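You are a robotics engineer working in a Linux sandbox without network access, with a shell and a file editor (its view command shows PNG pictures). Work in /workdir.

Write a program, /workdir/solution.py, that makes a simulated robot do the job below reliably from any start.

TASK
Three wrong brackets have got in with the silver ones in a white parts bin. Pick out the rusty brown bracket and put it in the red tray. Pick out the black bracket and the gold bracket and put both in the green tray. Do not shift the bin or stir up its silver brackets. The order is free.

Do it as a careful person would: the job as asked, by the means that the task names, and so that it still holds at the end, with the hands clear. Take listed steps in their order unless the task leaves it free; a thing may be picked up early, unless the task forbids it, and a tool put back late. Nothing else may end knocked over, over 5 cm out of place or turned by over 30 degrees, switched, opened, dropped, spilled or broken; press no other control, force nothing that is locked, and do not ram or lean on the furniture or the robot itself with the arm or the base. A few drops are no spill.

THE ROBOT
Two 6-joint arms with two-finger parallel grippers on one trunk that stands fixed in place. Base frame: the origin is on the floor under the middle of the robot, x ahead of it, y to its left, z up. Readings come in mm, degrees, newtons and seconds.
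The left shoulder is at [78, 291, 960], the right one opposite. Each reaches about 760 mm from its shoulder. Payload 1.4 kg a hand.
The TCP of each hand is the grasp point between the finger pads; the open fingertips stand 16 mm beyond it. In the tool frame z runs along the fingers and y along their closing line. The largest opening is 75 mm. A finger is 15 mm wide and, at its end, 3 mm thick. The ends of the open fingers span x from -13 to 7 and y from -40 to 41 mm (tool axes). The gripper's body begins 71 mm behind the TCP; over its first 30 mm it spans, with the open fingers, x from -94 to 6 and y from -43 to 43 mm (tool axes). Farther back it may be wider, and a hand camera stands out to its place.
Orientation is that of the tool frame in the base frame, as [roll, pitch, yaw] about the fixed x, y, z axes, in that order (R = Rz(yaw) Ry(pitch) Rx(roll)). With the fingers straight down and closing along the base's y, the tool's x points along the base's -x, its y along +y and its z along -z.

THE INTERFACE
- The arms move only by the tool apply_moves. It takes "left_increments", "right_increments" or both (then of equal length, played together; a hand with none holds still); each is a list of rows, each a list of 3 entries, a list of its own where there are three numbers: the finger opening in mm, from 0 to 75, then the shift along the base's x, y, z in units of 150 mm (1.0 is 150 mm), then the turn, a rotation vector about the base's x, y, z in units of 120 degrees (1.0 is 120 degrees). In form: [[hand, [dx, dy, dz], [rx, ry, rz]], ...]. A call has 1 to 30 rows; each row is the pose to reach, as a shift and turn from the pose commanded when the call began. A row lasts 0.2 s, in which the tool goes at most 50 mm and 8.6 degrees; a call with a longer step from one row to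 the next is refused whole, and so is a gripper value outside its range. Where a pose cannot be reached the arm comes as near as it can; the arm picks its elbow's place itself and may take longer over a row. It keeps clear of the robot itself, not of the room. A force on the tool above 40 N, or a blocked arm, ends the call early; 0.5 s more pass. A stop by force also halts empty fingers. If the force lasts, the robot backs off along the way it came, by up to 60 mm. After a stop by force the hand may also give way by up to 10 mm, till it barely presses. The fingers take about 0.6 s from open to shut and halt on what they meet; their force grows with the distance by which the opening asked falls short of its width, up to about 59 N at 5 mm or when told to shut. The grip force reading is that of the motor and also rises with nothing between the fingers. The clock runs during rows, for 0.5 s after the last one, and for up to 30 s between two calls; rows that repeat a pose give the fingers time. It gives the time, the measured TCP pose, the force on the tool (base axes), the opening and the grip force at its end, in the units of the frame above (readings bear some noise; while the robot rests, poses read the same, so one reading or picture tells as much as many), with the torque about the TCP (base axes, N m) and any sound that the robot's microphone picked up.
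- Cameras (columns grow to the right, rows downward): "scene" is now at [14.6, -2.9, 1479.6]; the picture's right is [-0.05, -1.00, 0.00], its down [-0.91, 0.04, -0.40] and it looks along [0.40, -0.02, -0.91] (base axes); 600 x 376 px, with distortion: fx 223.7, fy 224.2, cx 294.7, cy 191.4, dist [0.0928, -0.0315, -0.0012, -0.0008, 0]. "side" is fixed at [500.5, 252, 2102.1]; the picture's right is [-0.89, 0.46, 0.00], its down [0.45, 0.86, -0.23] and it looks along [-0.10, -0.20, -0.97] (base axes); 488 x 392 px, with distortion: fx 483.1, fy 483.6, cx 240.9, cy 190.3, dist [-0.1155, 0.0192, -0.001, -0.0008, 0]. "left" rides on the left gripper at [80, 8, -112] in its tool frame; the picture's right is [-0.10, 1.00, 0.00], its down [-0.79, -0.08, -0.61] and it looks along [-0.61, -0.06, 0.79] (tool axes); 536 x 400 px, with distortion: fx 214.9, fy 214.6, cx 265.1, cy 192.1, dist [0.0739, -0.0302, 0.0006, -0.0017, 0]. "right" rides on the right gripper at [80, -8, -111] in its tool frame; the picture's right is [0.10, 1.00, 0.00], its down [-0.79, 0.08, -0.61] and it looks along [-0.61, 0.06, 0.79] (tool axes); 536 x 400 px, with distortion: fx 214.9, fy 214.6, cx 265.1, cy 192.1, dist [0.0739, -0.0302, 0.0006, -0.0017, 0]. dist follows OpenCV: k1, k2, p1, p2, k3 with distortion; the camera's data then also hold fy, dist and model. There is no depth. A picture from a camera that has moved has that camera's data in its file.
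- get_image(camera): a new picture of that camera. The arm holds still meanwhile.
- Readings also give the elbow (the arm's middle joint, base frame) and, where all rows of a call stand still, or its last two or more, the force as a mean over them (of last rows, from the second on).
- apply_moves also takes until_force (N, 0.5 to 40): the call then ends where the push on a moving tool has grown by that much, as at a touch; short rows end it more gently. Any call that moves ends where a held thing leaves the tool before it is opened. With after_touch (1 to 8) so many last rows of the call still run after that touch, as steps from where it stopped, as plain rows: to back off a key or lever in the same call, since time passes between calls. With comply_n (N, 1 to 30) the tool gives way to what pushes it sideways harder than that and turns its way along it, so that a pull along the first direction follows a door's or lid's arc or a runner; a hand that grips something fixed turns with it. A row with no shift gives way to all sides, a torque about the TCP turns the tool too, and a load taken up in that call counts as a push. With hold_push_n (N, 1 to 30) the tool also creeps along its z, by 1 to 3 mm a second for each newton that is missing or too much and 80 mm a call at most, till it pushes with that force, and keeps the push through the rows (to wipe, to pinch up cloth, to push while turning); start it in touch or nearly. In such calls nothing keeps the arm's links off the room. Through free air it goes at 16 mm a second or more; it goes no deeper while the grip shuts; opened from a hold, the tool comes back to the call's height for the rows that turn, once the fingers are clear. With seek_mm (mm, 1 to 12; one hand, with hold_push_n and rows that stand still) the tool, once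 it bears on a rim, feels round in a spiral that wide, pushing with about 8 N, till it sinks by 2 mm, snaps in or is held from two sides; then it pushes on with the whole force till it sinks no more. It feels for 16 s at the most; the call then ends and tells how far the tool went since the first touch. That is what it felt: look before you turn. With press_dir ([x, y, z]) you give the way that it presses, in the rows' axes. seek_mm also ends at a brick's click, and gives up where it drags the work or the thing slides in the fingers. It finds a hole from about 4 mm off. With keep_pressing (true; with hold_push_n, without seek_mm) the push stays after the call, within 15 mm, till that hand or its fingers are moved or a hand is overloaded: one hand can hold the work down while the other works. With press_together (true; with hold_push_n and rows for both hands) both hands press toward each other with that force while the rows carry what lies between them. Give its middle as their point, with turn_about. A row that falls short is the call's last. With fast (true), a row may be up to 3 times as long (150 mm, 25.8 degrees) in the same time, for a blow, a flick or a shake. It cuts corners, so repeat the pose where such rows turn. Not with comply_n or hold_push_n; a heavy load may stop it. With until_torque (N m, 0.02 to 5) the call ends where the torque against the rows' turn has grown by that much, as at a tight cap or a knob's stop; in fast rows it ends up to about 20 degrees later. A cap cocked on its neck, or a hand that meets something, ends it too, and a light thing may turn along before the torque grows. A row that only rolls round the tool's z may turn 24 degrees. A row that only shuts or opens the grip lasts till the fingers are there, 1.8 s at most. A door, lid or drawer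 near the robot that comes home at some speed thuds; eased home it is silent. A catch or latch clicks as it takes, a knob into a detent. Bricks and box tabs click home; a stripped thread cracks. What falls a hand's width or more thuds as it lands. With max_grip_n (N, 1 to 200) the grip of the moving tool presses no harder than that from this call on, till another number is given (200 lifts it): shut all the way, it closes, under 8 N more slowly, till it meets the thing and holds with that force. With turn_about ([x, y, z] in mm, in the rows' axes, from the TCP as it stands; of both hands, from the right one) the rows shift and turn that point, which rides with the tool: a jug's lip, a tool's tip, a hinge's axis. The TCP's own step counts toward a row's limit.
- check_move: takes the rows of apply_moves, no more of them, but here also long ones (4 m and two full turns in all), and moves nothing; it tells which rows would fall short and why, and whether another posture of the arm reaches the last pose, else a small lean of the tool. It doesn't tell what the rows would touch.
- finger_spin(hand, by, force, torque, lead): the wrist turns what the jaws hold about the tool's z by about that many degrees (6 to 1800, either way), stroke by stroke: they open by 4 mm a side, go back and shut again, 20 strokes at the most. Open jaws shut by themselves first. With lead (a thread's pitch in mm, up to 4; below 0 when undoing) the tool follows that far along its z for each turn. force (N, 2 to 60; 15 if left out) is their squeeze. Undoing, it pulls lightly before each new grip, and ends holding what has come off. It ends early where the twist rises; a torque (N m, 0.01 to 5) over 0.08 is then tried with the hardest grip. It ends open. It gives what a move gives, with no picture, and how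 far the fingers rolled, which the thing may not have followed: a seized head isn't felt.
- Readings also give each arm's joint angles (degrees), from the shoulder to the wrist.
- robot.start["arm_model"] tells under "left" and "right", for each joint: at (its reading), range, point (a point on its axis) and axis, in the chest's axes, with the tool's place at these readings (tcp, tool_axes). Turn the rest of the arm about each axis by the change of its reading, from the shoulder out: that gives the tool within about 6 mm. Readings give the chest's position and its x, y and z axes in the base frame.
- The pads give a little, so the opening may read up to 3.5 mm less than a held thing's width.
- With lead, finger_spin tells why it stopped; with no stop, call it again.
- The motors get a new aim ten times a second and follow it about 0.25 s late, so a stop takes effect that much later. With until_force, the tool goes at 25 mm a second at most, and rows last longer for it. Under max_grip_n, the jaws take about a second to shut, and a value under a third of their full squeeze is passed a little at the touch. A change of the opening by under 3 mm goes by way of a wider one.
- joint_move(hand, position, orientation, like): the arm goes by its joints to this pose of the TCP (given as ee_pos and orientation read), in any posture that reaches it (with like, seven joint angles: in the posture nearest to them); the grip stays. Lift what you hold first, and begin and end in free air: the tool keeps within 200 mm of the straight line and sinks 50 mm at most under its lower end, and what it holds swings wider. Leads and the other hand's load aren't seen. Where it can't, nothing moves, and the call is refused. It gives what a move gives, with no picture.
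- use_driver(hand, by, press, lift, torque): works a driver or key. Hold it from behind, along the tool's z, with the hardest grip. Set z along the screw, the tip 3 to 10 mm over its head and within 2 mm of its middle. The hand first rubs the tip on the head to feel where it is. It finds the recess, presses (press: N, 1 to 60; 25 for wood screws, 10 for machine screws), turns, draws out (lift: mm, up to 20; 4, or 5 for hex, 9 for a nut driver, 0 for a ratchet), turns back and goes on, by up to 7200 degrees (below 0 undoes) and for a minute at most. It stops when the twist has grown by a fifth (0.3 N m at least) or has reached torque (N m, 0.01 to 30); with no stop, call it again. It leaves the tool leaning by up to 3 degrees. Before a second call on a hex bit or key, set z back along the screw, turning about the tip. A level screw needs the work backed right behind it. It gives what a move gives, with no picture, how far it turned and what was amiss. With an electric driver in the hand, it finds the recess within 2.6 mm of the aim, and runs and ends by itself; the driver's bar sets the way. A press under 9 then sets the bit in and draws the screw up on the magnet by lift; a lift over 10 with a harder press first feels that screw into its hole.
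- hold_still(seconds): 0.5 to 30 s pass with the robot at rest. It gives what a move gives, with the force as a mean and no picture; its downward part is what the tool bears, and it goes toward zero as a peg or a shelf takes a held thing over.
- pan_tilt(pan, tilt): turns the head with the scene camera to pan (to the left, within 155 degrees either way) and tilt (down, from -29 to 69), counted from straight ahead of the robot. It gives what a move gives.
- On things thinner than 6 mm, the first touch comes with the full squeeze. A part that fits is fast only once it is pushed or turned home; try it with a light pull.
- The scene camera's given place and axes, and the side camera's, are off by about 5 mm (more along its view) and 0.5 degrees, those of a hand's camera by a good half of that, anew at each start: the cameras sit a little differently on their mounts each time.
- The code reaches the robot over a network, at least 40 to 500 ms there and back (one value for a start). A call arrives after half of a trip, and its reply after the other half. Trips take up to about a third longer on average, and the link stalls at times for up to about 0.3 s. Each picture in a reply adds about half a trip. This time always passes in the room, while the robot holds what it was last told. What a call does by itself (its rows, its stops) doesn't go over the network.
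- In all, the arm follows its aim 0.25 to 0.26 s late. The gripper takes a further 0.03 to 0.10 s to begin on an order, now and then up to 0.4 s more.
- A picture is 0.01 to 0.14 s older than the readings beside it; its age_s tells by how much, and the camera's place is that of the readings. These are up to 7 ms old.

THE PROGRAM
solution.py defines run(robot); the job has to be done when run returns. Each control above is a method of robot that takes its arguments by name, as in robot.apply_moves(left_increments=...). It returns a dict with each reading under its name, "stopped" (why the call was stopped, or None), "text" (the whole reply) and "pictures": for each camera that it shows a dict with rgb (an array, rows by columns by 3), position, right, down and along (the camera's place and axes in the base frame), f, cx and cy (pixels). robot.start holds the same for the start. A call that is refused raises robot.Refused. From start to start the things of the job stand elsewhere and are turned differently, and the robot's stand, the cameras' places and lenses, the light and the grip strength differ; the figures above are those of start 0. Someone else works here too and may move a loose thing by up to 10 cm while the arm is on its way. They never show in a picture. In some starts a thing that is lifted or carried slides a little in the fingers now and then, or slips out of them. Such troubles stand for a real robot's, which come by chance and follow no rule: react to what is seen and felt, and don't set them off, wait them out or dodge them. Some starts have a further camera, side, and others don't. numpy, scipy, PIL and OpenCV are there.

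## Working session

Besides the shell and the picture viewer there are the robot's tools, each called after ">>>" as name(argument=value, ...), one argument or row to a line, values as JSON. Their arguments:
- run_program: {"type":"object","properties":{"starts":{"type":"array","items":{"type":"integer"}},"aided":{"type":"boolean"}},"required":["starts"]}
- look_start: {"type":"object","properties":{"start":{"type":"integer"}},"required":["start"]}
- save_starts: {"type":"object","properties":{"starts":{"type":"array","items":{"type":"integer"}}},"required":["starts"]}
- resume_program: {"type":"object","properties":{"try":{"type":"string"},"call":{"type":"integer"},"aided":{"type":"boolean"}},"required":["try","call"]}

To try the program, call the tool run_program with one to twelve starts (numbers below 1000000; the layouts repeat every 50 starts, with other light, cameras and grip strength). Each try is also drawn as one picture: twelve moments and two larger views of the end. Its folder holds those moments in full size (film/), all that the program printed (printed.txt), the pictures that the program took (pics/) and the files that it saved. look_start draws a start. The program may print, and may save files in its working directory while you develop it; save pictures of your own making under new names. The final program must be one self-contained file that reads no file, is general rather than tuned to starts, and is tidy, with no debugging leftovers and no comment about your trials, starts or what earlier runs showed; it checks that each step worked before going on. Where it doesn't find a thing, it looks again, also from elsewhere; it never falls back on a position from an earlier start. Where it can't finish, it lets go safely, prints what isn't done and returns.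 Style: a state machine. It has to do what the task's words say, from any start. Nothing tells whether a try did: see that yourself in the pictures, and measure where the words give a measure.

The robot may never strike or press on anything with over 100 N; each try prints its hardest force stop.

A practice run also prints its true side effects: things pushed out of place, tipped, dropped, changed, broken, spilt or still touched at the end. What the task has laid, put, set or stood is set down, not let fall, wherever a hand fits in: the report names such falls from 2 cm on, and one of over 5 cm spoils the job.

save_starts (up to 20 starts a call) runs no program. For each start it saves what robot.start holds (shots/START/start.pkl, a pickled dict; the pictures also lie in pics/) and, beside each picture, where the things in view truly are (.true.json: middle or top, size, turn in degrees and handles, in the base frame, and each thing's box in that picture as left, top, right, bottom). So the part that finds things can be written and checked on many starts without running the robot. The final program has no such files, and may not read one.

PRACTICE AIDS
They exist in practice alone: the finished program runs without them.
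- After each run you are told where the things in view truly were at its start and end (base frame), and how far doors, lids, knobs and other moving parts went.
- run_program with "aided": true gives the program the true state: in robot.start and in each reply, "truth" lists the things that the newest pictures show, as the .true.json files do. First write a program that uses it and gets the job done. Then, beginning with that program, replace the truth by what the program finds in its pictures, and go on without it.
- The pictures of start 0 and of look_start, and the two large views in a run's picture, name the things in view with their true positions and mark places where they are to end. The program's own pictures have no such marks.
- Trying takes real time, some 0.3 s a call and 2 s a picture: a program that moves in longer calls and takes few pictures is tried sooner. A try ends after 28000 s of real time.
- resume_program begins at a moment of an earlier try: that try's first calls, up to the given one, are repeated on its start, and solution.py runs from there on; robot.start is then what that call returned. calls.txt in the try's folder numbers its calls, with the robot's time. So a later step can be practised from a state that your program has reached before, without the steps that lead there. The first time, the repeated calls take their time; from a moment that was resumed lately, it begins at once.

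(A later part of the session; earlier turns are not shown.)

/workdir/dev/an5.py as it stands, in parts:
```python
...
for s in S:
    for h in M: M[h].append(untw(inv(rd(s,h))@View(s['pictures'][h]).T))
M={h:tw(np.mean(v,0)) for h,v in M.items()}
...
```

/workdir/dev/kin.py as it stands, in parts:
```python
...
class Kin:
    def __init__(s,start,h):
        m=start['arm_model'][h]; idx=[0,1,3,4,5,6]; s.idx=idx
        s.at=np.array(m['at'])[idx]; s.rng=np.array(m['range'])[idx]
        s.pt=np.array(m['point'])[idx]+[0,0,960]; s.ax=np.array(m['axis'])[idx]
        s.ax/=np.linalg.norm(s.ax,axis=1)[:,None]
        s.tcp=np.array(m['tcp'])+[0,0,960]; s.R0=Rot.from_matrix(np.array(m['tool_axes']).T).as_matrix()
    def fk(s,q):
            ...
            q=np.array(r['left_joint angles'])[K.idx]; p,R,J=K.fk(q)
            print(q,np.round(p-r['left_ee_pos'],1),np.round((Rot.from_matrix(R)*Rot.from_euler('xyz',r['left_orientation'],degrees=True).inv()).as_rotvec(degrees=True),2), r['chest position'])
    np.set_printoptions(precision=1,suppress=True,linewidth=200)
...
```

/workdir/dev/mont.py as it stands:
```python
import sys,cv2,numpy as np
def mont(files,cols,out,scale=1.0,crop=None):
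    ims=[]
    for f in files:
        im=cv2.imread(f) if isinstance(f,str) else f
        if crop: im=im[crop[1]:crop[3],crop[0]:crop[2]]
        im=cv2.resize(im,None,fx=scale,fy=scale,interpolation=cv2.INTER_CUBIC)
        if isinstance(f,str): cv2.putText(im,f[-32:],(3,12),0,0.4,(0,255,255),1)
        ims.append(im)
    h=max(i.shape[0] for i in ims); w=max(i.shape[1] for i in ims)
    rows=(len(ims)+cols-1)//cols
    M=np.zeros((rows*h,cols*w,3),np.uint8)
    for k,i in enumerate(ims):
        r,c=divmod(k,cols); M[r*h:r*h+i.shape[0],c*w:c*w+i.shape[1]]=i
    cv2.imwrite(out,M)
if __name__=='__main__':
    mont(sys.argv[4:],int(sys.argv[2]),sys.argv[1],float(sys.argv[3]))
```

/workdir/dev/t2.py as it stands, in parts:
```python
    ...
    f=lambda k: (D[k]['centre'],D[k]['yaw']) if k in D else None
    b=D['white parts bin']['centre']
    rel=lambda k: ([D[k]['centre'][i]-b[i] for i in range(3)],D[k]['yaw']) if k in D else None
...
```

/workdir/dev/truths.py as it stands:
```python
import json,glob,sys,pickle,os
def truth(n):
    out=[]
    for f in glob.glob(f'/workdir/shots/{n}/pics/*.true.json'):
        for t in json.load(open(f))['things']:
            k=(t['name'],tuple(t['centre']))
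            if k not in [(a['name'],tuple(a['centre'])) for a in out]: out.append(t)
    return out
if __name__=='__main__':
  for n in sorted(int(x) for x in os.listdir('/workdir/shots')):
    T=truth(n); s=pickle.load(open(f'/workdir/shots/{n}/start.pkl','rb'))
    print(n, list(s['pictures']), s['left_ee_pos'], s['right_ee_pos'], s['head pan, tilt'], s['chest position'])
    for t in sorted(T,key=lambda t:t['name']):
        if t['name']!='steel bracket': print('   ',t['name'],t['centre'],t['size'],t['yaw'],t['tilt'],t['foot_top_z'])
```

View /workdir/view/a.png

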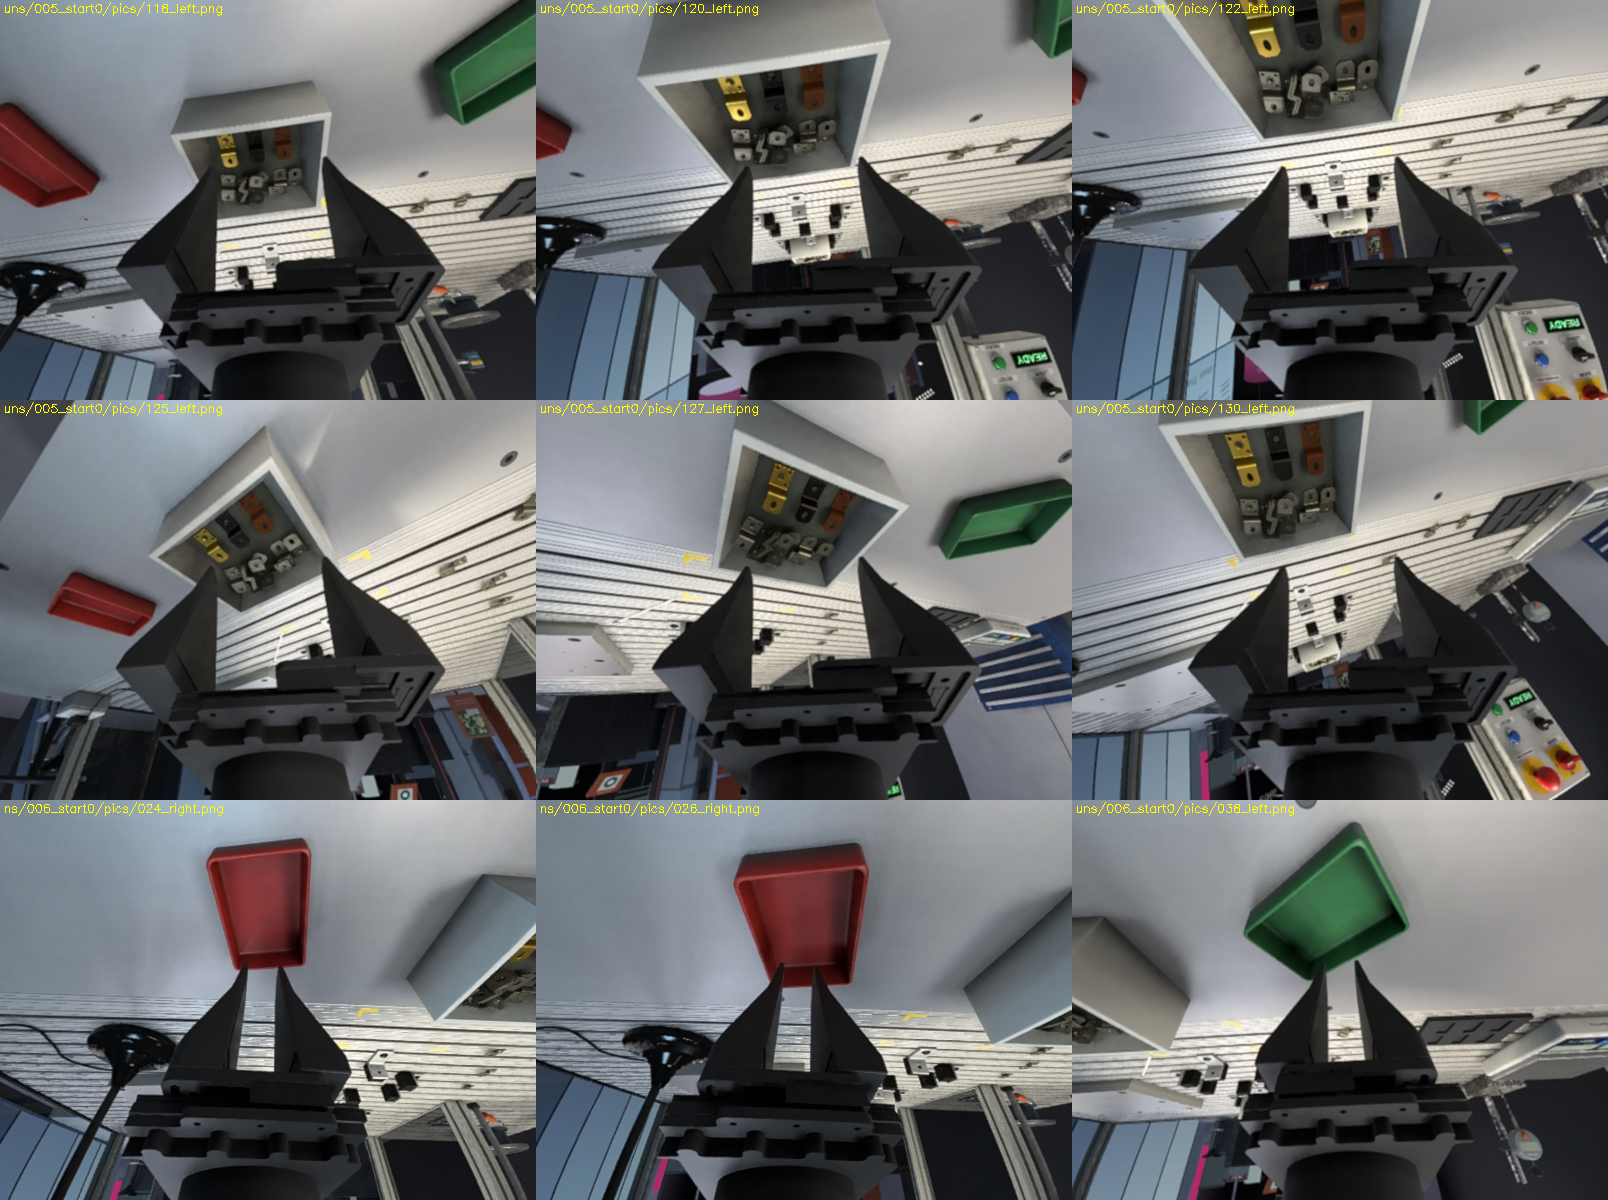

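```bash
mkdir -p /workdir/src && cd /workdir/src && cat > a_geometry.py <<'EOF'
"""Sort three wrong brackets out of a parts bin and into two trays.

The head camera finds the bin and the trays. The hand cameras measure them, and the brackets,
against the fingers themselves, because the arms' readings are several millimetres and degrees
off. Lengths are in mm, angles in degrees, and poses are 4 x 4 matrices in the base frame.
"""
import itertools
from dataclasses import dataclass

import cv2
import numpy as np
from scipy.optimize import least_squares
from scipy.spatial.transform import Rotation

TABLE_Z = 780.0
DESTINATION = {"rusty": "red", "black": "green", "gold": "green"}


# ------------------------------------------------------------------------------------ geometry

def pose(position=(0, 0, 0), axes=np.eye(3)):
    matrix = np.eye(4)
    matrix[:3, :3], matrix[:3, 3] = axes, position
    return matrix


def turn(axis, angle):
    """Turn about the axis "x", "y" or "z", as a pose."""
    return pose(axes=Rotation.from_euler(axis, angle, degrees=True).as_matrix())


def twist(step):
    """Pose from a shift and a rotation vector; several steps give several poses."""
    step = np.asarray(step, float)
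    matrix = np.zeros(step.shape[:-1] + (4, 4))
    matrix[..., :3, :3] = Rotation.from_rotvec(step[..., 3:], degrees=True).as_matrix()
    matrix[..., :3, 3], matrix[..., 3, 3] = step[..., :3], 1
    return matrix


def difference(end, start):
    """Shift and rotation vector, along the base's axes, that lead from start to end."""
    spin = Rotation.from_matrix(end[..., :3, :3] @ np.swapaxes(start[..., :3, :3], -1, -2))
    return np.concatenate([end[..., :3, 3] - start[..., :3, 3], spin.as_rotvec(degrees=True)], -1)


def stepped(start, step):
    """The reverse of difference."""
    matrix = twist(step)
    matrix[..., :3, :3] = matrix[..., :3, :3] @ start[..., :3, :3]
    matrix[..., :3, 3] += start[..., :3, 3]
    return matrix


def raised(start, height):
    return pose((0, 0, height)) @ start


def inverse(matrix):
    return np.linalg.inv(matrix)


def carry(matrix, points):
    """Points taken along by one pose or by each of several."""
    return np.asarray(points) @ np.swapaxes(matrix[..., :3, :3], -1, -2) + matrix[..., None, :3, 3]


def heading(vector):
    return float(np.degrees(np.arctan2(vector[1], vector[0])))


def length(vectors):
    return np.linalg.norm(vectors, axis=-1)


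def grid(*values):
    return np.array(list(itertools.product(*values)), float)


def rectangle(half, z):
    """Corners, counter-clockwise from above."""
    return np.array([[-1, -1, 1], [1, -1, 1], [1, 1, 1], [-1, 1, 1]]) * np.array([*half, z])


def along_edges(starts, ends, spacing, spare=0.06):
    """Evenly spaced points on line segments, with the segments' directions."""
    points, directions = [], []
    for start, end in zip(starts, ends):
        span = length(end - start)
        share = np.linspace(spare, 1 - spare, max(2, round(span / spacing)))[:, None]
        points.append(start + share * (end - start))
        directions.append(np.tile((end - start) / span, (len(share), 1)))
    return np.concatenate(points), np.concatenate(directions)


def around(corners, spacing):
    return along_edges(corners, np.roll(corners, -1, 0), spacing)


EOF
cat > b_models.py <<'EOF'
# -------------------------------------------------------------------------------------- shapes

@dataclass(frozen=True)
class Container:
    """An open box with its origin in the middle of its rim; the sizes are half widths."""
    outer: tuple
    inner: tuple
    floor: tuple
    depth: float
    height: float

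    def wall_gap(self, points):
        """How far points, given in the box's frame, stay from its walls."""
        across, z = np.abs(points[..., :2]), points[..., 2]
        share = np.clip(-z / self.depth, 0, 1)[..., None]
        cavity = (1 - share) * np.array(self.inner) + share * np.array(self.floor)
        outside = np.maximum((across - self.outer).max(-1), z)
        return np.maximum(outside, (cavity - across).min(-1))

    def shows(self, points, eye, margin=0.0):
        """Which points inside the box are seen from the eye through its opening."""
        share = np.clip(-points[..., 2] / (eye[..., 2] - points[..., 2]), 0, 1)[..., None]
        crossing = np.abs(points[..., :2] + share * (eye[..., :2] - points[..., :2]))
        return (crossing < np.array(self.inner) - margin).all(-1) | (points[..., 2] > 0)


BIN = Container(outer=(60.0, 63.05), inner=(54.25, 58.0), floor=(42.0, 45.5), depth=26.0, height=66.1)
TRAY = Container(outer=(52.5, 37.5), inner=(49.5, 34.5), floor=(48.0, 33.0), depth=25.5, height=28.0)
TRAY_CORNER = 6.0
SHAPES = {"bin": BIN, "red": TRAY, "green": TRAY}

# A finger in the tool frame: straight in front, and ever thicker and wider toward the hand.
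FINGER_FRONT, FINGER_TIP = 7.0, 16.0
FINGER_THICKNESS = ([-45, -36, -28, -20, -14, -8, -4, 0, 4, 8, 12, 16],
                    [27.0, 17.8, 14.46, 11.16, 8.57, 6.72, 6.12, 5.39, 4.68, 3.97, 3.27, 2.51])
FINGER_BACK = ([-45, -20, -10, 0, 10, 16], [-60.0, -36.87, -28.45, -19.13, -10.21, -3.43])
FINGER_HOLLOW = ([-20, -10, 0, 10, 16], [1.4, 0.92, 0.17, 0.02, 0.06])
HAND_BODY = np.concatenate([grid(np.linspace(-94, 7, 8), np.linspace(-55, 55, 9), (-45, -70, -100)),
                            grid((50, 80, 108), (-30, 0, 30), (-92, -115, -140))])
DOWN = pose(axes=np.diag([-1.0, 1.0, -1.0]))


def finger_section(opening, side, z):
    """The four corners of a finger's cross section."""
    near = opening / 2
    return grid((np.interp(z, *FINGER_BACK), FINGER_FRONT),
                (side * near, side * (near + np.interp(z, *FINGER_THICKNESS))), (z,))


def finger_points(opening):
    corners = np.array([finger_section(opening, side, z)
                        for side in (-1, 1) for z in np.arange(FINGER_TIP, -45, -4)])
    return np.concatenate([corners, (corners[:, :2] + corners[:, 2:]) / 2], 1).reshape(-1, 3)


def hand_points(opening):
    return np.concatenate([finger_points(opening), HAND_BODY])


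def finger_outline(opening):
    """Points, directions and brightness steps of the fingers' edges as their camera sees them."""
    def front(z, side):
        return np.c_[np.full(len(z), FINGER_FRONT), side * (opening / 2 + np.interp(z, *FINGER_THICKNESS)), z]

    def back(z, side):
        return np.c_[np.interp(z, *FINGER_BACK), side * (opening / 2 + np.interp(z, *FINGER_HOLLOW)), z]

    points, directions = [], []
    for side in (-1, 1):
        z = np.linspace(14.5, -35, 34)
        points += [front(z, side), np.tile([FINGER_FRONT, side * (opening / 2 + 1.25), FINGER_TIP], (4, 1))]
        directions += [side * (front(z + 0.5, side) - front(z - 0.5, side)), np.tile([0, -1.0, 0], (4, 1))]
        if opening > 24:
            z = np.linspace(11, -19, 16)
            points.append(back(z, side))
            directions.append(side * (back(z - 0.5, side) - back(z + 0.5, side)))
    points = np.concatenate(points)
    return points, np.concatenate(directions), -np.ones(len(points))


def bin_outline(eye):
    """The bin's edges that show from the eye: the rim, darker within, and the walls that face it."""
    rim, base = rectangle(BIN.outer, 0), rectangle(np.subtract(BIN.outer, 0.3), -BIN.height)
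    facing = np.array([-eye[1], eye[0], eye[1], -eye[0]]) > np.tile(BIN.outer[::-1], 2) + 12
    upright = facing | np.roll(facing, 1)
    inner = around(rectangle(BIN.inner, 0), 4)
    rest = along_edges(np.concatenate([rim, base[facing], rim[upright]]),
                       np.concatenate([np.roll(rim, -1, 0), np.roll(base, -1, 0)[facing], base[upright]]), 5)
    steps = np.r_[-np.ones(len(inner[0])), np.zeros(len(rest[0]))]
    return np.concatenate([inner[0], rest[0]]), np.concatenate([inner[1], rest[1]]), steps


def tray_corners():
    arcs = np.radians(np.arange(-180, 180, 90)[:, None] + np.linspace(0, 90, 4))
    rounding = TRAY_CORNER * np.stack([np.cos(arcs), np.sin(arcs), 0 * arcs], -1)
    middles = [rectangle(np.subtract(TRAY.outer, TRAY_CORNER), z) for z in (0, -TRAY.height)]
    return (np.array(middles)[:, :, None] + rounding).reshape(-1, 3)


def tray_outline(eye):
    """The tray's silhouette from the eye, with its colour inside."""
    corners = tray_corners()
    shadow = (corners[:, :2] - eye[:2]) / (eye[2] - corners[:, 2:])
    hull = cv2.convexHull(shadow.astype(np.float32), clockwise=False, returnPoints=False)[:, 0]
    points, directions = around(corners[hull], 3)
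    return points, directions, np.ones(len(points))


EOF
cat > c_view.py <<'EOF'
# ------------------------------------------------------------------------------------ pictures

class View:
    """A picture with its camera's lens and pose, and the pixels that the hand covers."""

    def __init__(self, picture):
        self.rgb = np.asarray(picture["rgb"], np.float32)
        self.grey = self.rgb.mean(2)
        self.size = np.array(self.grey.shape[::-1])
        self.focal = np.array([picture["f"], picture.get("fy", picture["f"])], float)
        self.centre = np.array([picture["cx"], picture["cy"]], float)
        self.distortion = np.array(picture.get("dist", np.zeros(5)), float)
        axes = Rotation.from_matrix(np.transpose([picture[key] for key in ("right", "down", "along")]))
        self.pose = pose(picture["position"], axes.as_matrix())
        self.covered = np.zeros(self.grey.shape, np.uint8)

    @property
    def eye(self):
        return self.pose[:3, 3]

    def pixels(self, points):
        """Pixels of points given in the camera's frame; what is far out of view stays out."""
        x, y = np.moveaxis(points[..., :2] / np.maximum(points[..., 2:], 1e-3), -1, 0)
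        k1, k2, p1, p2, k3 = self.distortion
        r = np.minimum(x * x + y * y, 3.0)
        scale = 1 + r * (k1 + r * (k2 + r * k3))
        bent = np.stack([x * scale + p2 * r, y * scale + p1 * r], -1)
        bent *= 1 + 2 * np.clip(p2 * x + p1 * y, -0.1, 0.1)[..., None]
        return np.clip(bent * self.focal + self.centre, -5000, 5000)

    def project(self, points, frame=np.eye(4)):
        return self.pixels(carry(inverse(self.pose) @ frame, points))

    def on_plane(self, pixels, z):
        """Where the rays through these pixels meet the level z."""
        lens = np.array([[self.focal[0], 0, self.centre[0]], [0, self.focal[1], self.centre[1]], [0, 0, 1]])
        flat = cv2.undistortPoints(np.asarray(pixels, float).reshape(-1, 1, 2), lens, self.distortion)[:, 0]
        rays = np.c_[flat, np.ones(len(flat))] @ self.pose[:3, :3].T
        return self.eye + rays * ((z - self.eye[2]) / np.minimum(rays[:, 2], -1e-3))[:, None]

    def sees(self, pixels, border=3):
        index = np.clip(np.round(pixels).astype(int), 0, self.size - 1)
        within = ((pixels >= border) & (pixels < self.size - border)).all(-1)
        return within & (self.covered[index[..., 1], index[..., 0]] == 0)

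    def cover(self, points):
        """Mark the convex hull of points, given in the camera's frame, as covered."""
        hull = cv2.convexHull(np.round(self.pixels(points)).astype(np.int32))
        cv2.fillConvexPoly(self.covered, hull, 1)
        cv2.polylines(self.covered, [hull], True, 1, 5)


def sample(image, pixels):
    """The image's values at rows of pixels."""
    pixels = pixels.astype(np.float32)
    return cv2.remap(image, pixels[..., 0], pixels[..., 1], cv2.INTER_CUBIC, borderMode=cv2.BORDER_REPLICATE)


def find_edges(image, pixels, normals, steps, reach):
    """Offset along each normal to the nearest clear edge of the expected sign, and its strength."""
    offsets = np.arange(-reach - 1, reach + 1.01, 0.5)
    line = pixels[:, None] + offsets[:, None] * normals[:, None]
    sideways = (normals @ [[0, 1], [-1, 0]])[:, None]
    profile = sum(sample(image, line + k * sideways) for k in (-1, 0, 1)) / 3
    slope, offsets = profile[:, 2:] - profile[:, :-2], offsets[1:-1]
    slope = np.where(steps[:, None] == 0, np.abs(slope), slope * steps[:, None])
    peaks = (slope[:, 1:-1] >= slope[:, :-2]) & (slope[:, 1:-1] > slope[:, 2:])
    merit = np.where(peaks, slope[:, 1:-1], 0) * np.exp(-0.5 * (offsets[1:-1] / reach) ** 2)
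    best = merit.argmax(1) + 1
    before, peak, after = (slope[np.arange(len(best)), best + k] for k in (-1, 0, 1))
    shift = offsets[best] + 0.25 * (before - after) / np.minimum(before - 2 * peak + after, -1e-6)
    return shift, np.where(merit.max(1) > 0, peak, 0)


def match_outline(view, image, frame, outline, reach, contrast):
    """Pair an outline's points with edges: the points, edge pixels, normals and weights."""
    points, directions, steps = outline
    pixels = view.pixels(carry(frame, points))
    tangents = view.pixels(carry(frame, points + directions / 2)) - pixels
    normals = tangents @ [[0, -1], [1, 0]] / np.maximum(length(tangents), 1e-6)[:, None]
    seen = view.sees(pixels)
    if not seen.any():
        return points[seen], pixels[seen], normals[seen], np.zeros(0)
    shift, strength = find_edges(image, pixels[seen], normals[seen], steps[seen], reach)
    weights = np.where(strength > contrast / 5, np.minimum(strength / contrast, 1), 0)
    return points[seen], pixels[seen] + shift[:, None] * normals[seen], normals[seen], weights


def fit_outlines(sightings, frame_at, spread, reaches, contrast):
    """Find the step that lays outlines on their edges.

    A sighting is a view, its image and a function that gives the outline for an eye; frame_at
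    turns a step into the outline's pose in the camera's frame. Also gives the number of outline
    points in view and the share of them that ended on an edge.
    """
    def misses(step):
        frame = frame_at(step)
        return np.concatenate([((view.pixels(carry(frame, points)) - targets) * normals).sum(1)
                               for view, (points, targets, normals, _) in matches])

    step = np.zeros(6)
    for reach in reaches:
        frame = frame_at(step)
        matches = [(view, match_outline(view, image, frame, outline(inverse(frame)[:3, 3]), reach, contrast))
                   for view, image, outline in sightings]
        weights = np.concatenate([match[3] for _, match in matches])
        if np.count_nonzero(weights) < 20:
            return step, 0, 0.0
        step = least_squares(lambda x: np.r_[weights * misses(x), 0.4 * x / spread], step,
                             loss="cauchy", f_scale=reach / 5, max_nfev=12).x
    return step, len(weights), float(np.mean((weights > 0) & (np.abs(misses(step)) < 0.8)))


EOF
cat > d_arm.py <<'EOF'
# ---------------------------------------------------------------------------------------- arms

class Arm:
    """One arm: its kinematics, the friction and offsets of its joints, and its camera."""

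    LAG = np.array([0.18, 0.8, 0.5, 0.38, 0.4, 0.33])     # how far a joint first trails its command
    OFFSET = np.array([0.8, 0.8, 0.8, 3.0, 3.0, 3.0])     # how far its reading may be off
    MARGIN = np.array([[10, 10, 22, 7, 10, 8], [10, 10, 10, 7, 10, 8]])     # kept from its two ends

    def __init__(self, robot, side):
        start, model = robot.start, robot.start["arm_model"][side]
        self.robot, self.side = robot, side
        self.listed = [i for i, (low, high) in enumerate(model["range"]) if high > low]
        chest = pose(start["chest position"], Rotation.from_matrix(np.transpose(start["chest axes"])).as_matrix())
        self.rest = np.array(model["at"])[self.listed]
        self.limits = np.array(model["range"])[self.listed].T + self.MARGIN * [[1], [-1]]
        self.points = carry(chest, np.array(model["point"])[self.listed])
        axes = np.array(model["axis"])[self.listed] @ chest[:3, :3].T
        self.axes = axes / length(axes)[:, None]
        self.tool = chest @ pose(model["tcp"], Rotation.from_matrix(np.transpose(model["tool_axes"])).as_matrix())
        self.offset, self.aligned = np.zeros(6), False
        self.lag = {1: self.LAG.copy(), -1: -self.LAG}
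        self.read(start)
        self.command, self.opening = self.joints.copy(), min(self.width, 75.0)
        self.lens = View(start["pictures"][side])
        self.stated_mount = self.mount = inverse(self.forward(self.joints)[0]) @ self.lens.pose
        self.finger_views, self.calibrated, self.load = [], False, None
        self.calibrate(self.lens)

    # Kinematics

    def forward(self, joints):
        """Tool pose and Jacobian (per degree) for one set of joint angles or for several."""
        frame = np.broadcast_to(np.eye(4), joints.shape[:-1] + (4, 4))
        origins, axes = [], []
        for i, (point, axis) in enumerate(zip(self.points, self.axes)):
            origins.append(frame[..., :3, :3] @ point + frame[..., :3, 3])
            axes.append(frame[..., :3, :3] @ axis)
            swing = twist((joints[..., i, None] - self.rest[i]) * np.r_[0, 0, 0, axis])
            frame = frame @ pose(point) @ swing @ pose(-point)
        frame, origins, axes = frame @ self.tool, np.stack(origins, -2), np.stack(axes, -2)
        columns = np.concatenate([np.radians(np.cross(axes, frame[..., None, :3, 3] - origins)), axes], -1)
        return frame, np.swapaxes(columns, -1, -2)

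    def solve(self, targets, guess, limited=True, rounds=25):
        """Joint angles that come nearest to tool poses, and by how much they miss them."""
        joints = np.broadcast_to(guess, targets.shape[:-2] + (6,)).copy()
        weights = np.array([1, 1, 1, 2, 2, 2.0])
        low, high = self.limits if limited else (-np.inf, np.inf)
        for _ in range(rounds):
            frames, jacobians = self.forward(joints)
            errors = (difference(targets, frames) * weights)[..., None]
            if np.abs(errors).max() < 0.01:
                break
            jacobians = jacobians * weights[:, None]
            pull = (np.swapaxes(jacobians, -1, -2) @ errors)[..., 0]
            jacobians *= ~(((joints <= low) & (pull < 0)) | ((joints >= high) & (pull > 0)))[..., None, :]
            across = np.swapaxes(jacobians, -1, -2)
            steps = np.linalg.solve(across @ jacobians + 0.05 * np.eye(6), across @ errors)[..., 0]
            steps *= 20 / np.maximum(np.abs(steps).max(-1, keepdims=True), 20)
            joints = np.clip(joints + steps, low, high)
        return joints, length(errors[..., 0])

    def posture(self, targets, guess=None):
        """Joint readings at which the tool truly stands at these poses, and the misses."""
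        stated = self.limits
        self.limits = stated + self.offset
        joints, misses = self.solve(targets, (self.joints if guess is None else guess) + self.offset)
        self.limits = stated
        return joints - self.offset, misses

    def reaches(self, targets):
        return self.posture(targets, self.rest)[1] < 0.5

    def bearing(self, point):
        """Direction from the arm's base to a point."""
        return heading(point[:2] - self.points[0, :2])

    @property
    def pose(self):
        """Where the tool truly is, as far as the camera has told."""
        return self.forward(self.joints + self.offset)[0]

    def read(self, reply):
        axes = Rotation.from_euler("xyz", reply[f"{self.side}_orientation"], degrees=True).as_matrix()
        angles = np.array(reply[f"{self.side}_joint angles"])[self.listed]
        self.joints = self.solve(pose(reply[f"{self.side}_ee_pos"], axes), angles, limited=False)[0]
        self.width = reply[f"{self.side}_grip_width"]

    # Motion

    def move(self, *targets, pace=30.0, learn=True):
        """Go through tool poses in straight lines, at most pace mm a row; true if nothing stopped it."""
        path, last = [self.joints], self.pose
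        for target in targets:
            step = difference(target, last)
            count = int(np.ceil(1.4 * max(length(step[:3]) / pace, length(step[3:]) / 6, 0.01)))
            shares = (1 - np.cos(np.pi * np.arange(1, count + 1) / count)) / 2
            path.extend(self.posture(stepped(last, shares[:, None] * step), path[-1])[0])
            last = target
        commands, way, turned = [], np.zeros(6), self.joints.copy()
        lead = self.command - self.joints
        for before, after in zip(path, path[1:]):
            now = np.where(np.abs(after - before) > 0.02, np.sign(after - before), way)
            turned = np.where(now != way, before, turned)
            way = now
            lead = np.select([way > 0, way < 0], [self.lag[1], self.lag[-1]], lead)
            commands.append(after + lead)
        arrived = self.play(commands + commands[-1:])
        if arrived and learn:
            trail = np.clip(self.command - self.joints, -3 * self.LAG, 3 * self.LAG)
            for sign, lag in self.lag.items():
                shown = (way == sign) & (sign * (self.joints - turned) > 0.1)
                lag[shown] += 0.6 * (trail - lag)[shown]
        return arrived

    def play(self, commands):
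        """Send joint commands as rows of apply_moves; true if all of them ran."""
        rows = [self.command]
        for command in commands:
            step = difference(*self.forward(np.array([command, rows[-1]]))[0])
            count = int(max(length(step[:3]) / 44, length(step[3:]) / 7.6)) + 1
            rows.extend(np.linspace(rows[-1], command, count + 1)[1:])
        for first in range(1, len(rows), 30):
            batch = np.array(rows[first:first + 30])
            steps = difference(self.forward(batch)[0], self.forward(self.command)[0])
            increments = [[self.opening, (step[:3] / 150).tolist(), (step[3:] / 120).tolist()] for step in steps]
            reply = self.robot.apply_moves(**{f"{self.side}_increments": increments})
            self.read(reply)
            if reply["stopped"] or any("out of reach" in key for key in reply):
                self.command = self.joints.copy()
                return False
            self.command = batch[-1]
        return True

    def set_opening(self, opening):
        self.opening = float(opening)
        self.play([self.command] * 4)

    # Camera

    def calibrate(self, view):
        """Find from the fingers' edges how the camera truly sits on the hand."""
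        width = self.width
        self.finger_views.append((view, view.grey, lambda eye: finger_outline(width)))
        step, _, share = fit_outlines(self.finger_views[-3:], lambda x: inverse(stepped(self.stated_mount, x)),
                                      np.array([3, 3, 3, 0.3, 0.3, 0.3]), (14, 8, 4, 2.5), 30)
        if share > 0.6:
            self.mount, self.calibrated = stepped(self.stated_mount, step), True
        return share

    def dress(self, view):
        """Give a view this camera's true pose, and mark what the hand and its load cover."""
        view.pose, view.covered = self.pose @ self.mount, np.zeros_like(view.covered)
        to_camera = inverse(self.mount)
        levels = (FINGER_TIP, 0, -14, -30, -45)
        for side, span in itertools.product((-1, 1), zip(levels, levels[1:])):
            view.cover(carry(to_camera, np.concatenate([finger_section(self.width, side, z) for z in span])))
        view.covered[int(view.pixels(carry(to_camera, [[FINGER_FRONT, 0, -36]]))[0, 1]):] = 1
        if self.load is not None:
            view.cover(carry(to_camera @ self.load, grid((-22, 22), (-10, 10), (-9, 9))))
        return view

    def look(self):
        return self.dress(View(self.robot.get_image(camera=self.side)["pictures"][self.side]))

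    def align(self, seen, height):
        """Correct the joint offsets so that a thing seen at this pose stands level at its height."""
        relative = inverse(self.pose) @ seen
        freedom = self.OFFSET / (4 if self.aligned else 1)

        def errors(change):
            thing = self.forward(self.joints + self.offset + change)[0] @ relative
            return np.r_[np.degrees(thing[:2, 2]) / 0.1, (thing[2, 3] - height) / 0.2, change / freedom]

        self.offset = self.offset + least_squares(errors, np.zeros(6)).x
        self.aligned = True
        return self.pose @ relative


EOF
cat > /workdir/dev/lib.py <<'EOF'
import glob, os, sys, pickle, json
import numpy as np
np.set_printoptions(precision=2,suppress=True,linewidth=220,floatmode='fixed')
_src=''.join(open(f).read() for f in sorted(glob.glob('/workdir/src/[a-y]_*.py')))
open('/workdir/dev/main.py','w').write(_src)
sys.path.insert(0,'/workdir/dev')
from main import *
import main
from mont import mont
class Fake:
    def __init__(s,start): s.start=start
def shot(n): return pickle.load(open(f'/workdir/shots/{n}/start.pkl','rb'))
EOF
cd /workdir && cat > dev/t3.py <<'EOF'
from lib import *
import time
par,X,M=pickle.load(open('/workdir/dev/fing.pkl','rb'))
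for n in range(0,60):
    s=shot(n); out=[]
    for j,h in enumerate(('left','right')):
        t=time.time(); a=Arm(Fake(s),h); t=time.time()-t
        a.finger_views=[]; sh=a.calibrate(a.lens)
        old=stepped(M[h],X[2*n+j]) if n else M[h]
        out+= [h,round(t,2),round(sh,2),difference(a.mount,a.stated_mount),(inverse(a.mount)@old)[:3,3]]
    print(n,*out)
EOF
python dev/t3.py
```

```text
0 left 0.07 0.94 [ 0.05 -1.58 -0.78 -0.11 -0.08 -0.07] [ 2.10 -0.75  0.26] right 0.06 0.91 [ 0.05  2.44  2.33 -0.01 -0.20 -0.08] [-1.80  1.06 -1.43]
1 left 0.07 0.92 [ 0.82  1.54 -0.33  0.04  0.12 -0.03] [0.01 0.03 0.06] right 0.08 0.92 [-1.31 -1.74 -0.48 -0.23  0.34  0.20] [ 0.09 -0.07  0.05]
2 left 0.06 0.99 [-1.88 -0.55  1.26 -0.12 -0.20 -0.07] [ 0.15 -0.01  0.10] right 0.1 0.97 [ 3.73 -1.55 -1.95 -0.03 -0.14  0.10] [ 0.01 -0.01  0.14]
3 left 0.12 0.94 [ 0.57 -2.49  8.22  0.09 -0.16 -0.01] [0.01 0.04 0.09] right 0.1 0.91 [ 3.35  0.21 -1.95 -0.19 -0.09  0.05] [-0.02  0.09 -0.01]
4 left 0.11 0.88 [-5.02 -0.46  5.18  0.06  0.33  0.12] [-0.21 -0.10  0.11] right 0.09 0.94 [-1.43  0.88 -3.76 -0.05  0.11 -0.07] [ 0.02 -0.02  0.14]
5 left 0.09 1.0 [ 3.26 -1.61 -1.94 -0.23 -0.01  0.04] [-0.03 -0.00  0.13] right 0.09 0.87 [-0.66  1.11 -0.07 -0.04  0.18  0.02] [ 0.02 -0.07  0.13]
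6 left 0.12 0.97 [ 0.51  1.22  5.36 -0.33 -0.01 -0.13] [0.06 0.01 0.14] right 0.11 0.94 [ 6.24 -0.99 -2.87 -0.42  0.06  0.11] [0.29 0.02 0.15]
7 left 0.12 1.0 [ 1.86  3.88  1.37 -0.04  0.38 -0.32] [ 0.08 -0.03  0.14] right 0.09 0.99 [-2.61 -1.49  0.59 -0.56 -0.05  0.12] [ 0.27 -0.06  0.11]
8 left 0.11 0.96 [-0.24 -3.39  1.55  0.30  0.52  0.23] [-0.16 -0.08  0.01] right 0.08 0.81 [ 1.04  0.96  0.59  0.41 -0.05 -0.03] [-0.20  0.03  0.13]
9 left 0.09 0.85 [ 2.40 -0.04 -2.77 -0.20  0.31 -0.04] [-0.32 -0.11 -0.17] right 0.06 0.94 [ 2.65  1.42 -2.04 -0.13  0.03  0.01] [0.12 0.00 0.13]
10 left 0.07 0.8 [ 2.46 -0.61 -3.93 -0.19  0.28  0.07] [ 0.01 -0.13  0.05] right 0.08 0.81 [-0.54  1.33  4.02 -0.17  0.33  0.06] [ 0.15 -0.15  0.10]
11 left 0.09 0.94 [ 7.16 -0.11 -3.91 -0.09 -0.12  0.13] [0.02 0.03 0.12] right 0.06 0.99 [-0.27  0.37  0.88 -0.00  0.03 -0.25] [ 0.18 -0.03  0.12]
12 left 0.08 0.91 [-3.90  0.19  6.11 -0.24  0.06 -0.18] [ 0.12 -0.08  0.09] right 0.06 0.96 [-1.17  0.39  4.88 -0.16  0.05 -0.31] [ 0.25 -0.04  0.11]
13 left 0.06 1.0 [-0.94 -0.39  3.84  0.01  0.02 -0.00] [0.01 0.02 0.11] right 0.07 0.96 [ 3.91  0.30 -1.94 -0.20  0.05  0.02] [ 0.04 -0.01  0.12]
14 left 0.06 0.96 [ 1.80  0.57  2.69  0.15 -0.04 -0.20] [ 0.03 -0.00  0.11] right 0.07 0.94 [ 1.58 -1.45 -1.48 -0.18 -0.12  0.11] [ 0.09 -0.03  0.13]
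15 left 0.1 0.97 [-3.19 -1.11  3.66 -0.20  0.16  0.20] [-0.11 -0.06  0.04] right 0.07 0.98 [ 0.39 -1.37 -4.07 -0.08  0.10  0.14] [-0.08 -0.06  0.13]
16 left 0.07 0.95 [ 3.80 -0.34 -0.96 -0.29  0.19  0.33] [-0.10 -0.01  0.14] right 0.06 0.94 [-4.07  0.26  4.20 -0.50  0.20 -0.28] [0.12 0.03 0.10]
17 left 0.06 0.97 [ 1.95 -0.10  2.69 -0.22 -0.08  0.10] [ 0.12 -0.01  0.18] right 0.08 0.93 [ 1.61  1.51 -1.58 -0.13 -0.20 -0.27] [ 0.23  0.01 -0.04]
18 left 0.07 0.94 [-0.69  0.90  2.24 -0.00 -0.20  0.33] [ 0.07 -0.00 -0.02] right 0.06 0.94 [ 3.05 -0.50 -1.78 -0.11 -0.07  0.02] [0.19 0.01 0.00]
19 left 0.07 0.94 [-1.33  0.82  1.70 -0.08 -0.01 -0.07] [-0.07 -0.02  0.09] right 0.06 0.88 [ 5.24  0.26 -3.23 -0.10 -0.16  0.05] [-0.01  0.03  0.03]
20 left 0.06 0.91 [-0.35 -0.46 -1.38 -0.30  0.18  0.25] [ 0.15 -0.06  0.12] right 0.07 0.93 [ 3.43  1.89 -1.40 -0.03 -0.20  0.01] [-0.03  0.01  0.13]
21 left 0.07 0.9 [-1.58  0.72  2.27 -0.30 -0.12 -0.21] [-0.35 -0.02 -0.07] right 0.07 0.95 [ 0.59  0.85  1.58 -0.16 -0.31 -0.29] [0.03 0.04 0.12]
22 left 0.08 0.72 [ 3.89 -0.20  3.76  0.08 -0.68  0.09] [-0.65  0.43  0.23] right 0.07 0.9 [ 1.81 -1.67 -3.22  0.10  0.32  0.03] [-0.01 -0.07  0.14]
23 left 0.06 0.94 [-0.78 -1.24  2.37  0.07  0.23 -0.16] [ 0.02 -0.07  0.15] right 0.06 0.9 [-0.41 -1.30 -0.44  0.10  0.01 -0.22] [-0.00 -0.02  0.14]
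24 left 0.09 0.94 [-1.07 -3.03 -2.98  0.46  0.20  0.01] [-0.43  0.06  0.01] right 0.09 0.95 [ 1.58 -1.06 -2.22  0.06  0.24 -0.28] [0.17 0.05 0.12]
25 left 0.06 0.95 [ 1.09 -2.67  1.46 -0.14  0.22 -0.28] [ 0.25 -0.07  0.14] right 0.06 0.98 [-2.51  0.56  3.95 -0.41 -0.07  0.04] [ 0.19 -0.03  0.11]
26 left 0.1 0.93 [ 3.76 -2.16  1.09 -0.12  0.04  0.03] [0.29 0.03 0.16] right 0.07 0.97 [ 1.26  0.50 -3.31 -0.02  0.19  0.03] [ 0.06 -0.01  0.09]
27 left 0.08 0.95 [-2.53  0.16  2.78 -0.12  0.13  0.00] [ 0.10 -0.00  0.07] right 0.05 0.96 [ 0.22 -1.05 -1.38 -0.32  0.12 -0.03] [ 0.19 -0.03  0.11]
28 left 0.07 1.0 [ 3.73 -0.70  3.07 -0.24  0.06  0.08] [-0.01  0.04  0.09] right 0.06 0.66 [-0.02  2.53  0.76 -0.13 -0.11  0.09] [-0.14  0.03  0.13]
29 left 0.07 0.8 [-2.25 -1.35  2.28  0.05  0.26 -0.27] [ 0.01  0.01 -0.10] right 0.07 0.91 [ 0.63 -3.52  5.28 -0.09  0.09 -0.44] [ 0.55 -0.01  0.09]
30 left 0.07 0.97 [ 4.77 -1.91  0.29 -0.16 -0.04 -0.17] [ 0.23 -0.04  0.20] right 0.06 0.97 [ 4.54 -0.23 -1.26  0.03 -0.51  0.09] [-0.02  0.10  0.11]
31 left 0.06 0.85 [ 3.61 -0.49  0.17 -0.20 -0.04 -0.01] [ 0.01 -0.06  0.09] right 0.07 0.94 [ 1.93  5.53  1.71 -0.10  0.17 -0.24] [ 0.10 -0.03  0.12]
32 left 0.06 0.97 [ 3.70  0.01  1.06  0.11  0.11 -0.06] [0.08 0.01 0.09] right 0.06 0.94 [ 1.93 -1.21  3.29 -0.20 -0.08 -0.18] [0.25 0.08 0.09]
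33 left 0.06 0.95 [ 0.43 -0.66  0.90  0.07 -0.22  0.11] [0.02 0.03 0.12] right 0.06 0.83 [-0.23  1.08  4.22  0.22 -0.18 -0.01] [-0.06  0.00  0.11]
34 left 0.07 0.96 [ 3.63  2.38  1.33  0.09 -0.16 -0.36] [0.52 0.07 0.24] right 0.08 0.95 [ 3.90 -3.44 -2.72  0.02 -0.12  0.02] [0.11 0.02 0.10]
35 left 0.07 0.96 [ 0.95 -0.31  3.99 -0.04  0.03 -0.02] [ 0.02 -0.00  0.01] right 0.07 0.94 [ 3.28  0.86 -0.18 -0.11  0.07 -0.14] [0.01 0.04 0.09]
36 left 0.08 0.96 [ 4.07 -0.34  1.48 -0.17 -0.17  0.13] [ 0.09 -0.04  0.16] right 0.08 0.97 [-3.56 -2.97 -1.22  0.01  0.02  0.17] [ 0.14 -0.05  0.09]
37 left 0.07 0.95 [ 0.53 -1.96  0.32 -0.22 -0.02 -0.05] [0.13 0.04 0.09] right 0.07 0.87 [ 2.65 -1.63 -2.05 -0.01  0.07 -0.05] [ 0.22 -0.04  0.14]
38 left 0.09 0.91 [ 5.09 -0.24 -4.23 -0.57 -0.55 -0.36] [-0.14  0.13 -0.06] right 0.08 0.93 [ 1.95 -0.91  1.91 -0.66  0.03 -0.19] [0.13 0.05 0.11]
39 left 0.08 0.73 [ 1.28  0.43  0.56  0.08 -0.11  0.01] [ 0.01 -0.16  0.29] right 0.06 1.0 [-4.24 -0.20  3.85 -0.10  0.29 -0.20] [0.40 0.03 0.12]
40 left 0.08 0.93 [-1.54 -0.33  3.95  0.14 -0.01 -0.12] [ 0.01 -0.07  0.14] right 0.06 0.91 [ 1.18 -1.33 -1.33 -0.24 -0.14 -0.35] [0.44 0.05 0.04]
41 left 0.09 0.92 [-1.94  3.27  1.52 -0.18  0.07 -0.08] [ 0.14 -0.02  0.13] right 0.06 0.99 [-0.77 -0.70 -1.62  0.21  0.01 -0.17] [ 0.11 -0.03  0.08]
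42 left 0.08 0.97 [ 0.24 -2.54 -0.05 -0.33  0.06  0.07] [0.17 0.01 0.04] right 0.05 0.94 [ 0.71 -1.07 -2.23 -0.40  0.06  0.14] [ 0.22 -0.04  0.13]
43 left 0.07 0.97 [-0.46 -1.56  2.46 -0.23 -0.21  0.01] [ 0.13 -0.02  0.12] right 0.06 0.96 [ 1.27  2.93 -3.70 -0.06 -0.14 -0.04] [-0.01 -0.01  0.12]
44 left 0.06 0.91 [ 2.62  1.72 -3.16 -0.18  0.04  0.16] [ 0.04 -0.03  0.14] right 0.05 0.97 [ 2.42  0.70  1.17 -0.33  0.25  0.02] [ 0.13 -0.05  0.12]
45 left 0.06 0.93 [ 1.11 -0.52  0.22 -0.27 -0.11  0.13] [0.06 0.01 0.12] right 0.08 0.98 [-0.66 -0.57  0.80 -0.24  0.14 -0.23] [0.08 0.00 0.08]
46 left 0.07 0.96 [-0.45  1.40  6.20 -0.12  0.04  0.04] [-0.05 -0.03  0.05] right 0.07 0.97 [ 4.63 -2.59 -2.31 -0.12  0.23 -0.10] [ 0.10 -0.06  0.09]
47 left 0.08 0.98 [-3.79  2.93  6.42 -0.32  0.25 -0.30] [ 0.07 -0.02  0.08] right 0.07 0.98 [ 0.52 -2.35  5.06 -0.03  0.20  0.01] [-0.03 -0.02  0.08]
48 left 0.08 0.9 [ 2.31 -3.81  4.26 -0.00  0.26  0.13] [ 0.06  0.07 -0.00] right 0.06 0.94 [-1.04  1.76  4.61 -0.19  0.25  0.13] [ 0.21 -0.00  0.07]
49 left 0.06 0.97 [ 1.57 -2.37  1.38  0.13  0.27 -0.38] [ 0.25 -0.03  0.14] right 0.08 0.9 [ 6.72  1.23 -0.76 -0.28 -0.34 -0.02] [-0.01  0.03  0.11]
50 left 0.06 0.85 [ 1.93 -0.19  3.75  0.38  0.17 -0.00] [-0.11  0.05  0.11] right 0.06 0.9 [ 2.02 -3.96 -0.83 -0.13  0.15 -0.06] [0.23 0.02 0.01]
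51 left 0.07 0.95 [ 1.35  0.66  1.60 -0.13  0.01 -0.11] [0.01 0.01 0.08] right 0.06 0.96 [ 3.52  0.89 -0.68 -0.16  0.17 -0.15] [-0.02 -0.02  0.12]
52 left 0.06 1.0 [ 2.87 -1.20  2.46 -0.03 -0.05  0.10] [ 0.04 -0.03  0.11] right 0.07 0.98 [-3.76 -0.32  3.48  0.15 -0.01 -0.05] [-0.07 -0.06  0.11]
53 left 0.08 0.94 [ 1.55  1.98  4.28 -0.15 -0.29 -0.29] [0.19 0.02 0.06] right 0.06 0.94 [ 0.00 -2.63  1.63 -0.25 -0.21  0.25] [0.08 0.02 0.13]
54 left 0.07 0.84 [ 0.49 -1.69  0.01  0.30 -0.02  0.05] [-0.30 -0.01  0.09] right 0.06 0.94 [-0.10 -1.56  0.11 -0.16  0.22 -0.06] [-0.03 -0.08  0.16]
55 left 0.06 1.0 [ 0.87 -3.18  0.39 -0.07  0.01 -0.07] [-0.04 -0.02  0.10] right 0.06 0.94 [-0.47  1.32  0.74 -0.21 -0.14 -0.04] [-0.02  0.01  0.08]
56 left 0.07 0.99 [-2.27  1.15  5.22 -0.27  0.32 -0.15] [ 0.02 -0.03  0.12] right 0.06 0.99 [-2.89  1.18  2.45 -0.41 -0.01  0.17] [0.08 0.02 0.15]
57 left 0.06 1.0 [ 2.74 -1.52 -1.94 -0.26 -0.19  0.10] [0.13 0.01 0.13] right 0.06 1.0 [ 2.52  2.47 -0.06 -0.10  0.10 -0.04] [ 0.07 -0.03  0.12]
58 left 0.06 0.93 [ 3.02 -0.66 -1.92  0.01  0.17 -0.24] [ 0.21 -0.11  0.19] right 0.06 0.93 [-2.88  1.69  2.54 -0.17  0.22  0.08] [ 0.10 -0.02  0.09]
59 left 0.07 0.94 [-1.85 -2.09  2.26 -0.16 -0.09 -0.71] [1.04 0.06 0.29] right 0.06 0.94 [-2.50  0.58 -2.96  0.46  0.08 -0.08] [-0.32  0.01  0.06]
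```

```bash
cd /workdir && cat > dev/t4.py <<'EOF'
from lib import *
from truths import truth
ims=[]
for n in range(0,60):
    s=shot(n); v=View(s['pictures']['scene'])
    b=[t for t in truth(n) if t['name']=='white parts bin']
    b=min(b,key=lambda t:t['centre'][0])
    g=np.arange(-110,110,1.25); X,Y=np.meshgrid(-g,-g,indexing='ij')
    P=np.stack([X+b['centre'][0],Y+b['centre'][1],0*X+846],-1)
    im=sample(v.rgb,v.project(P.reshape(-1,3)).reshape(*X.shape,2)).clip(0,255).astype(np.uint8)[...,::-1].copy()
    cv2.putText(im,str(n),(3,12),0,.45,(0,0,255),1); ims.append(im)
mont(ims,10,'view/a.png',1)
EOF
python dev/t4.py
```

```text
(no output)
```

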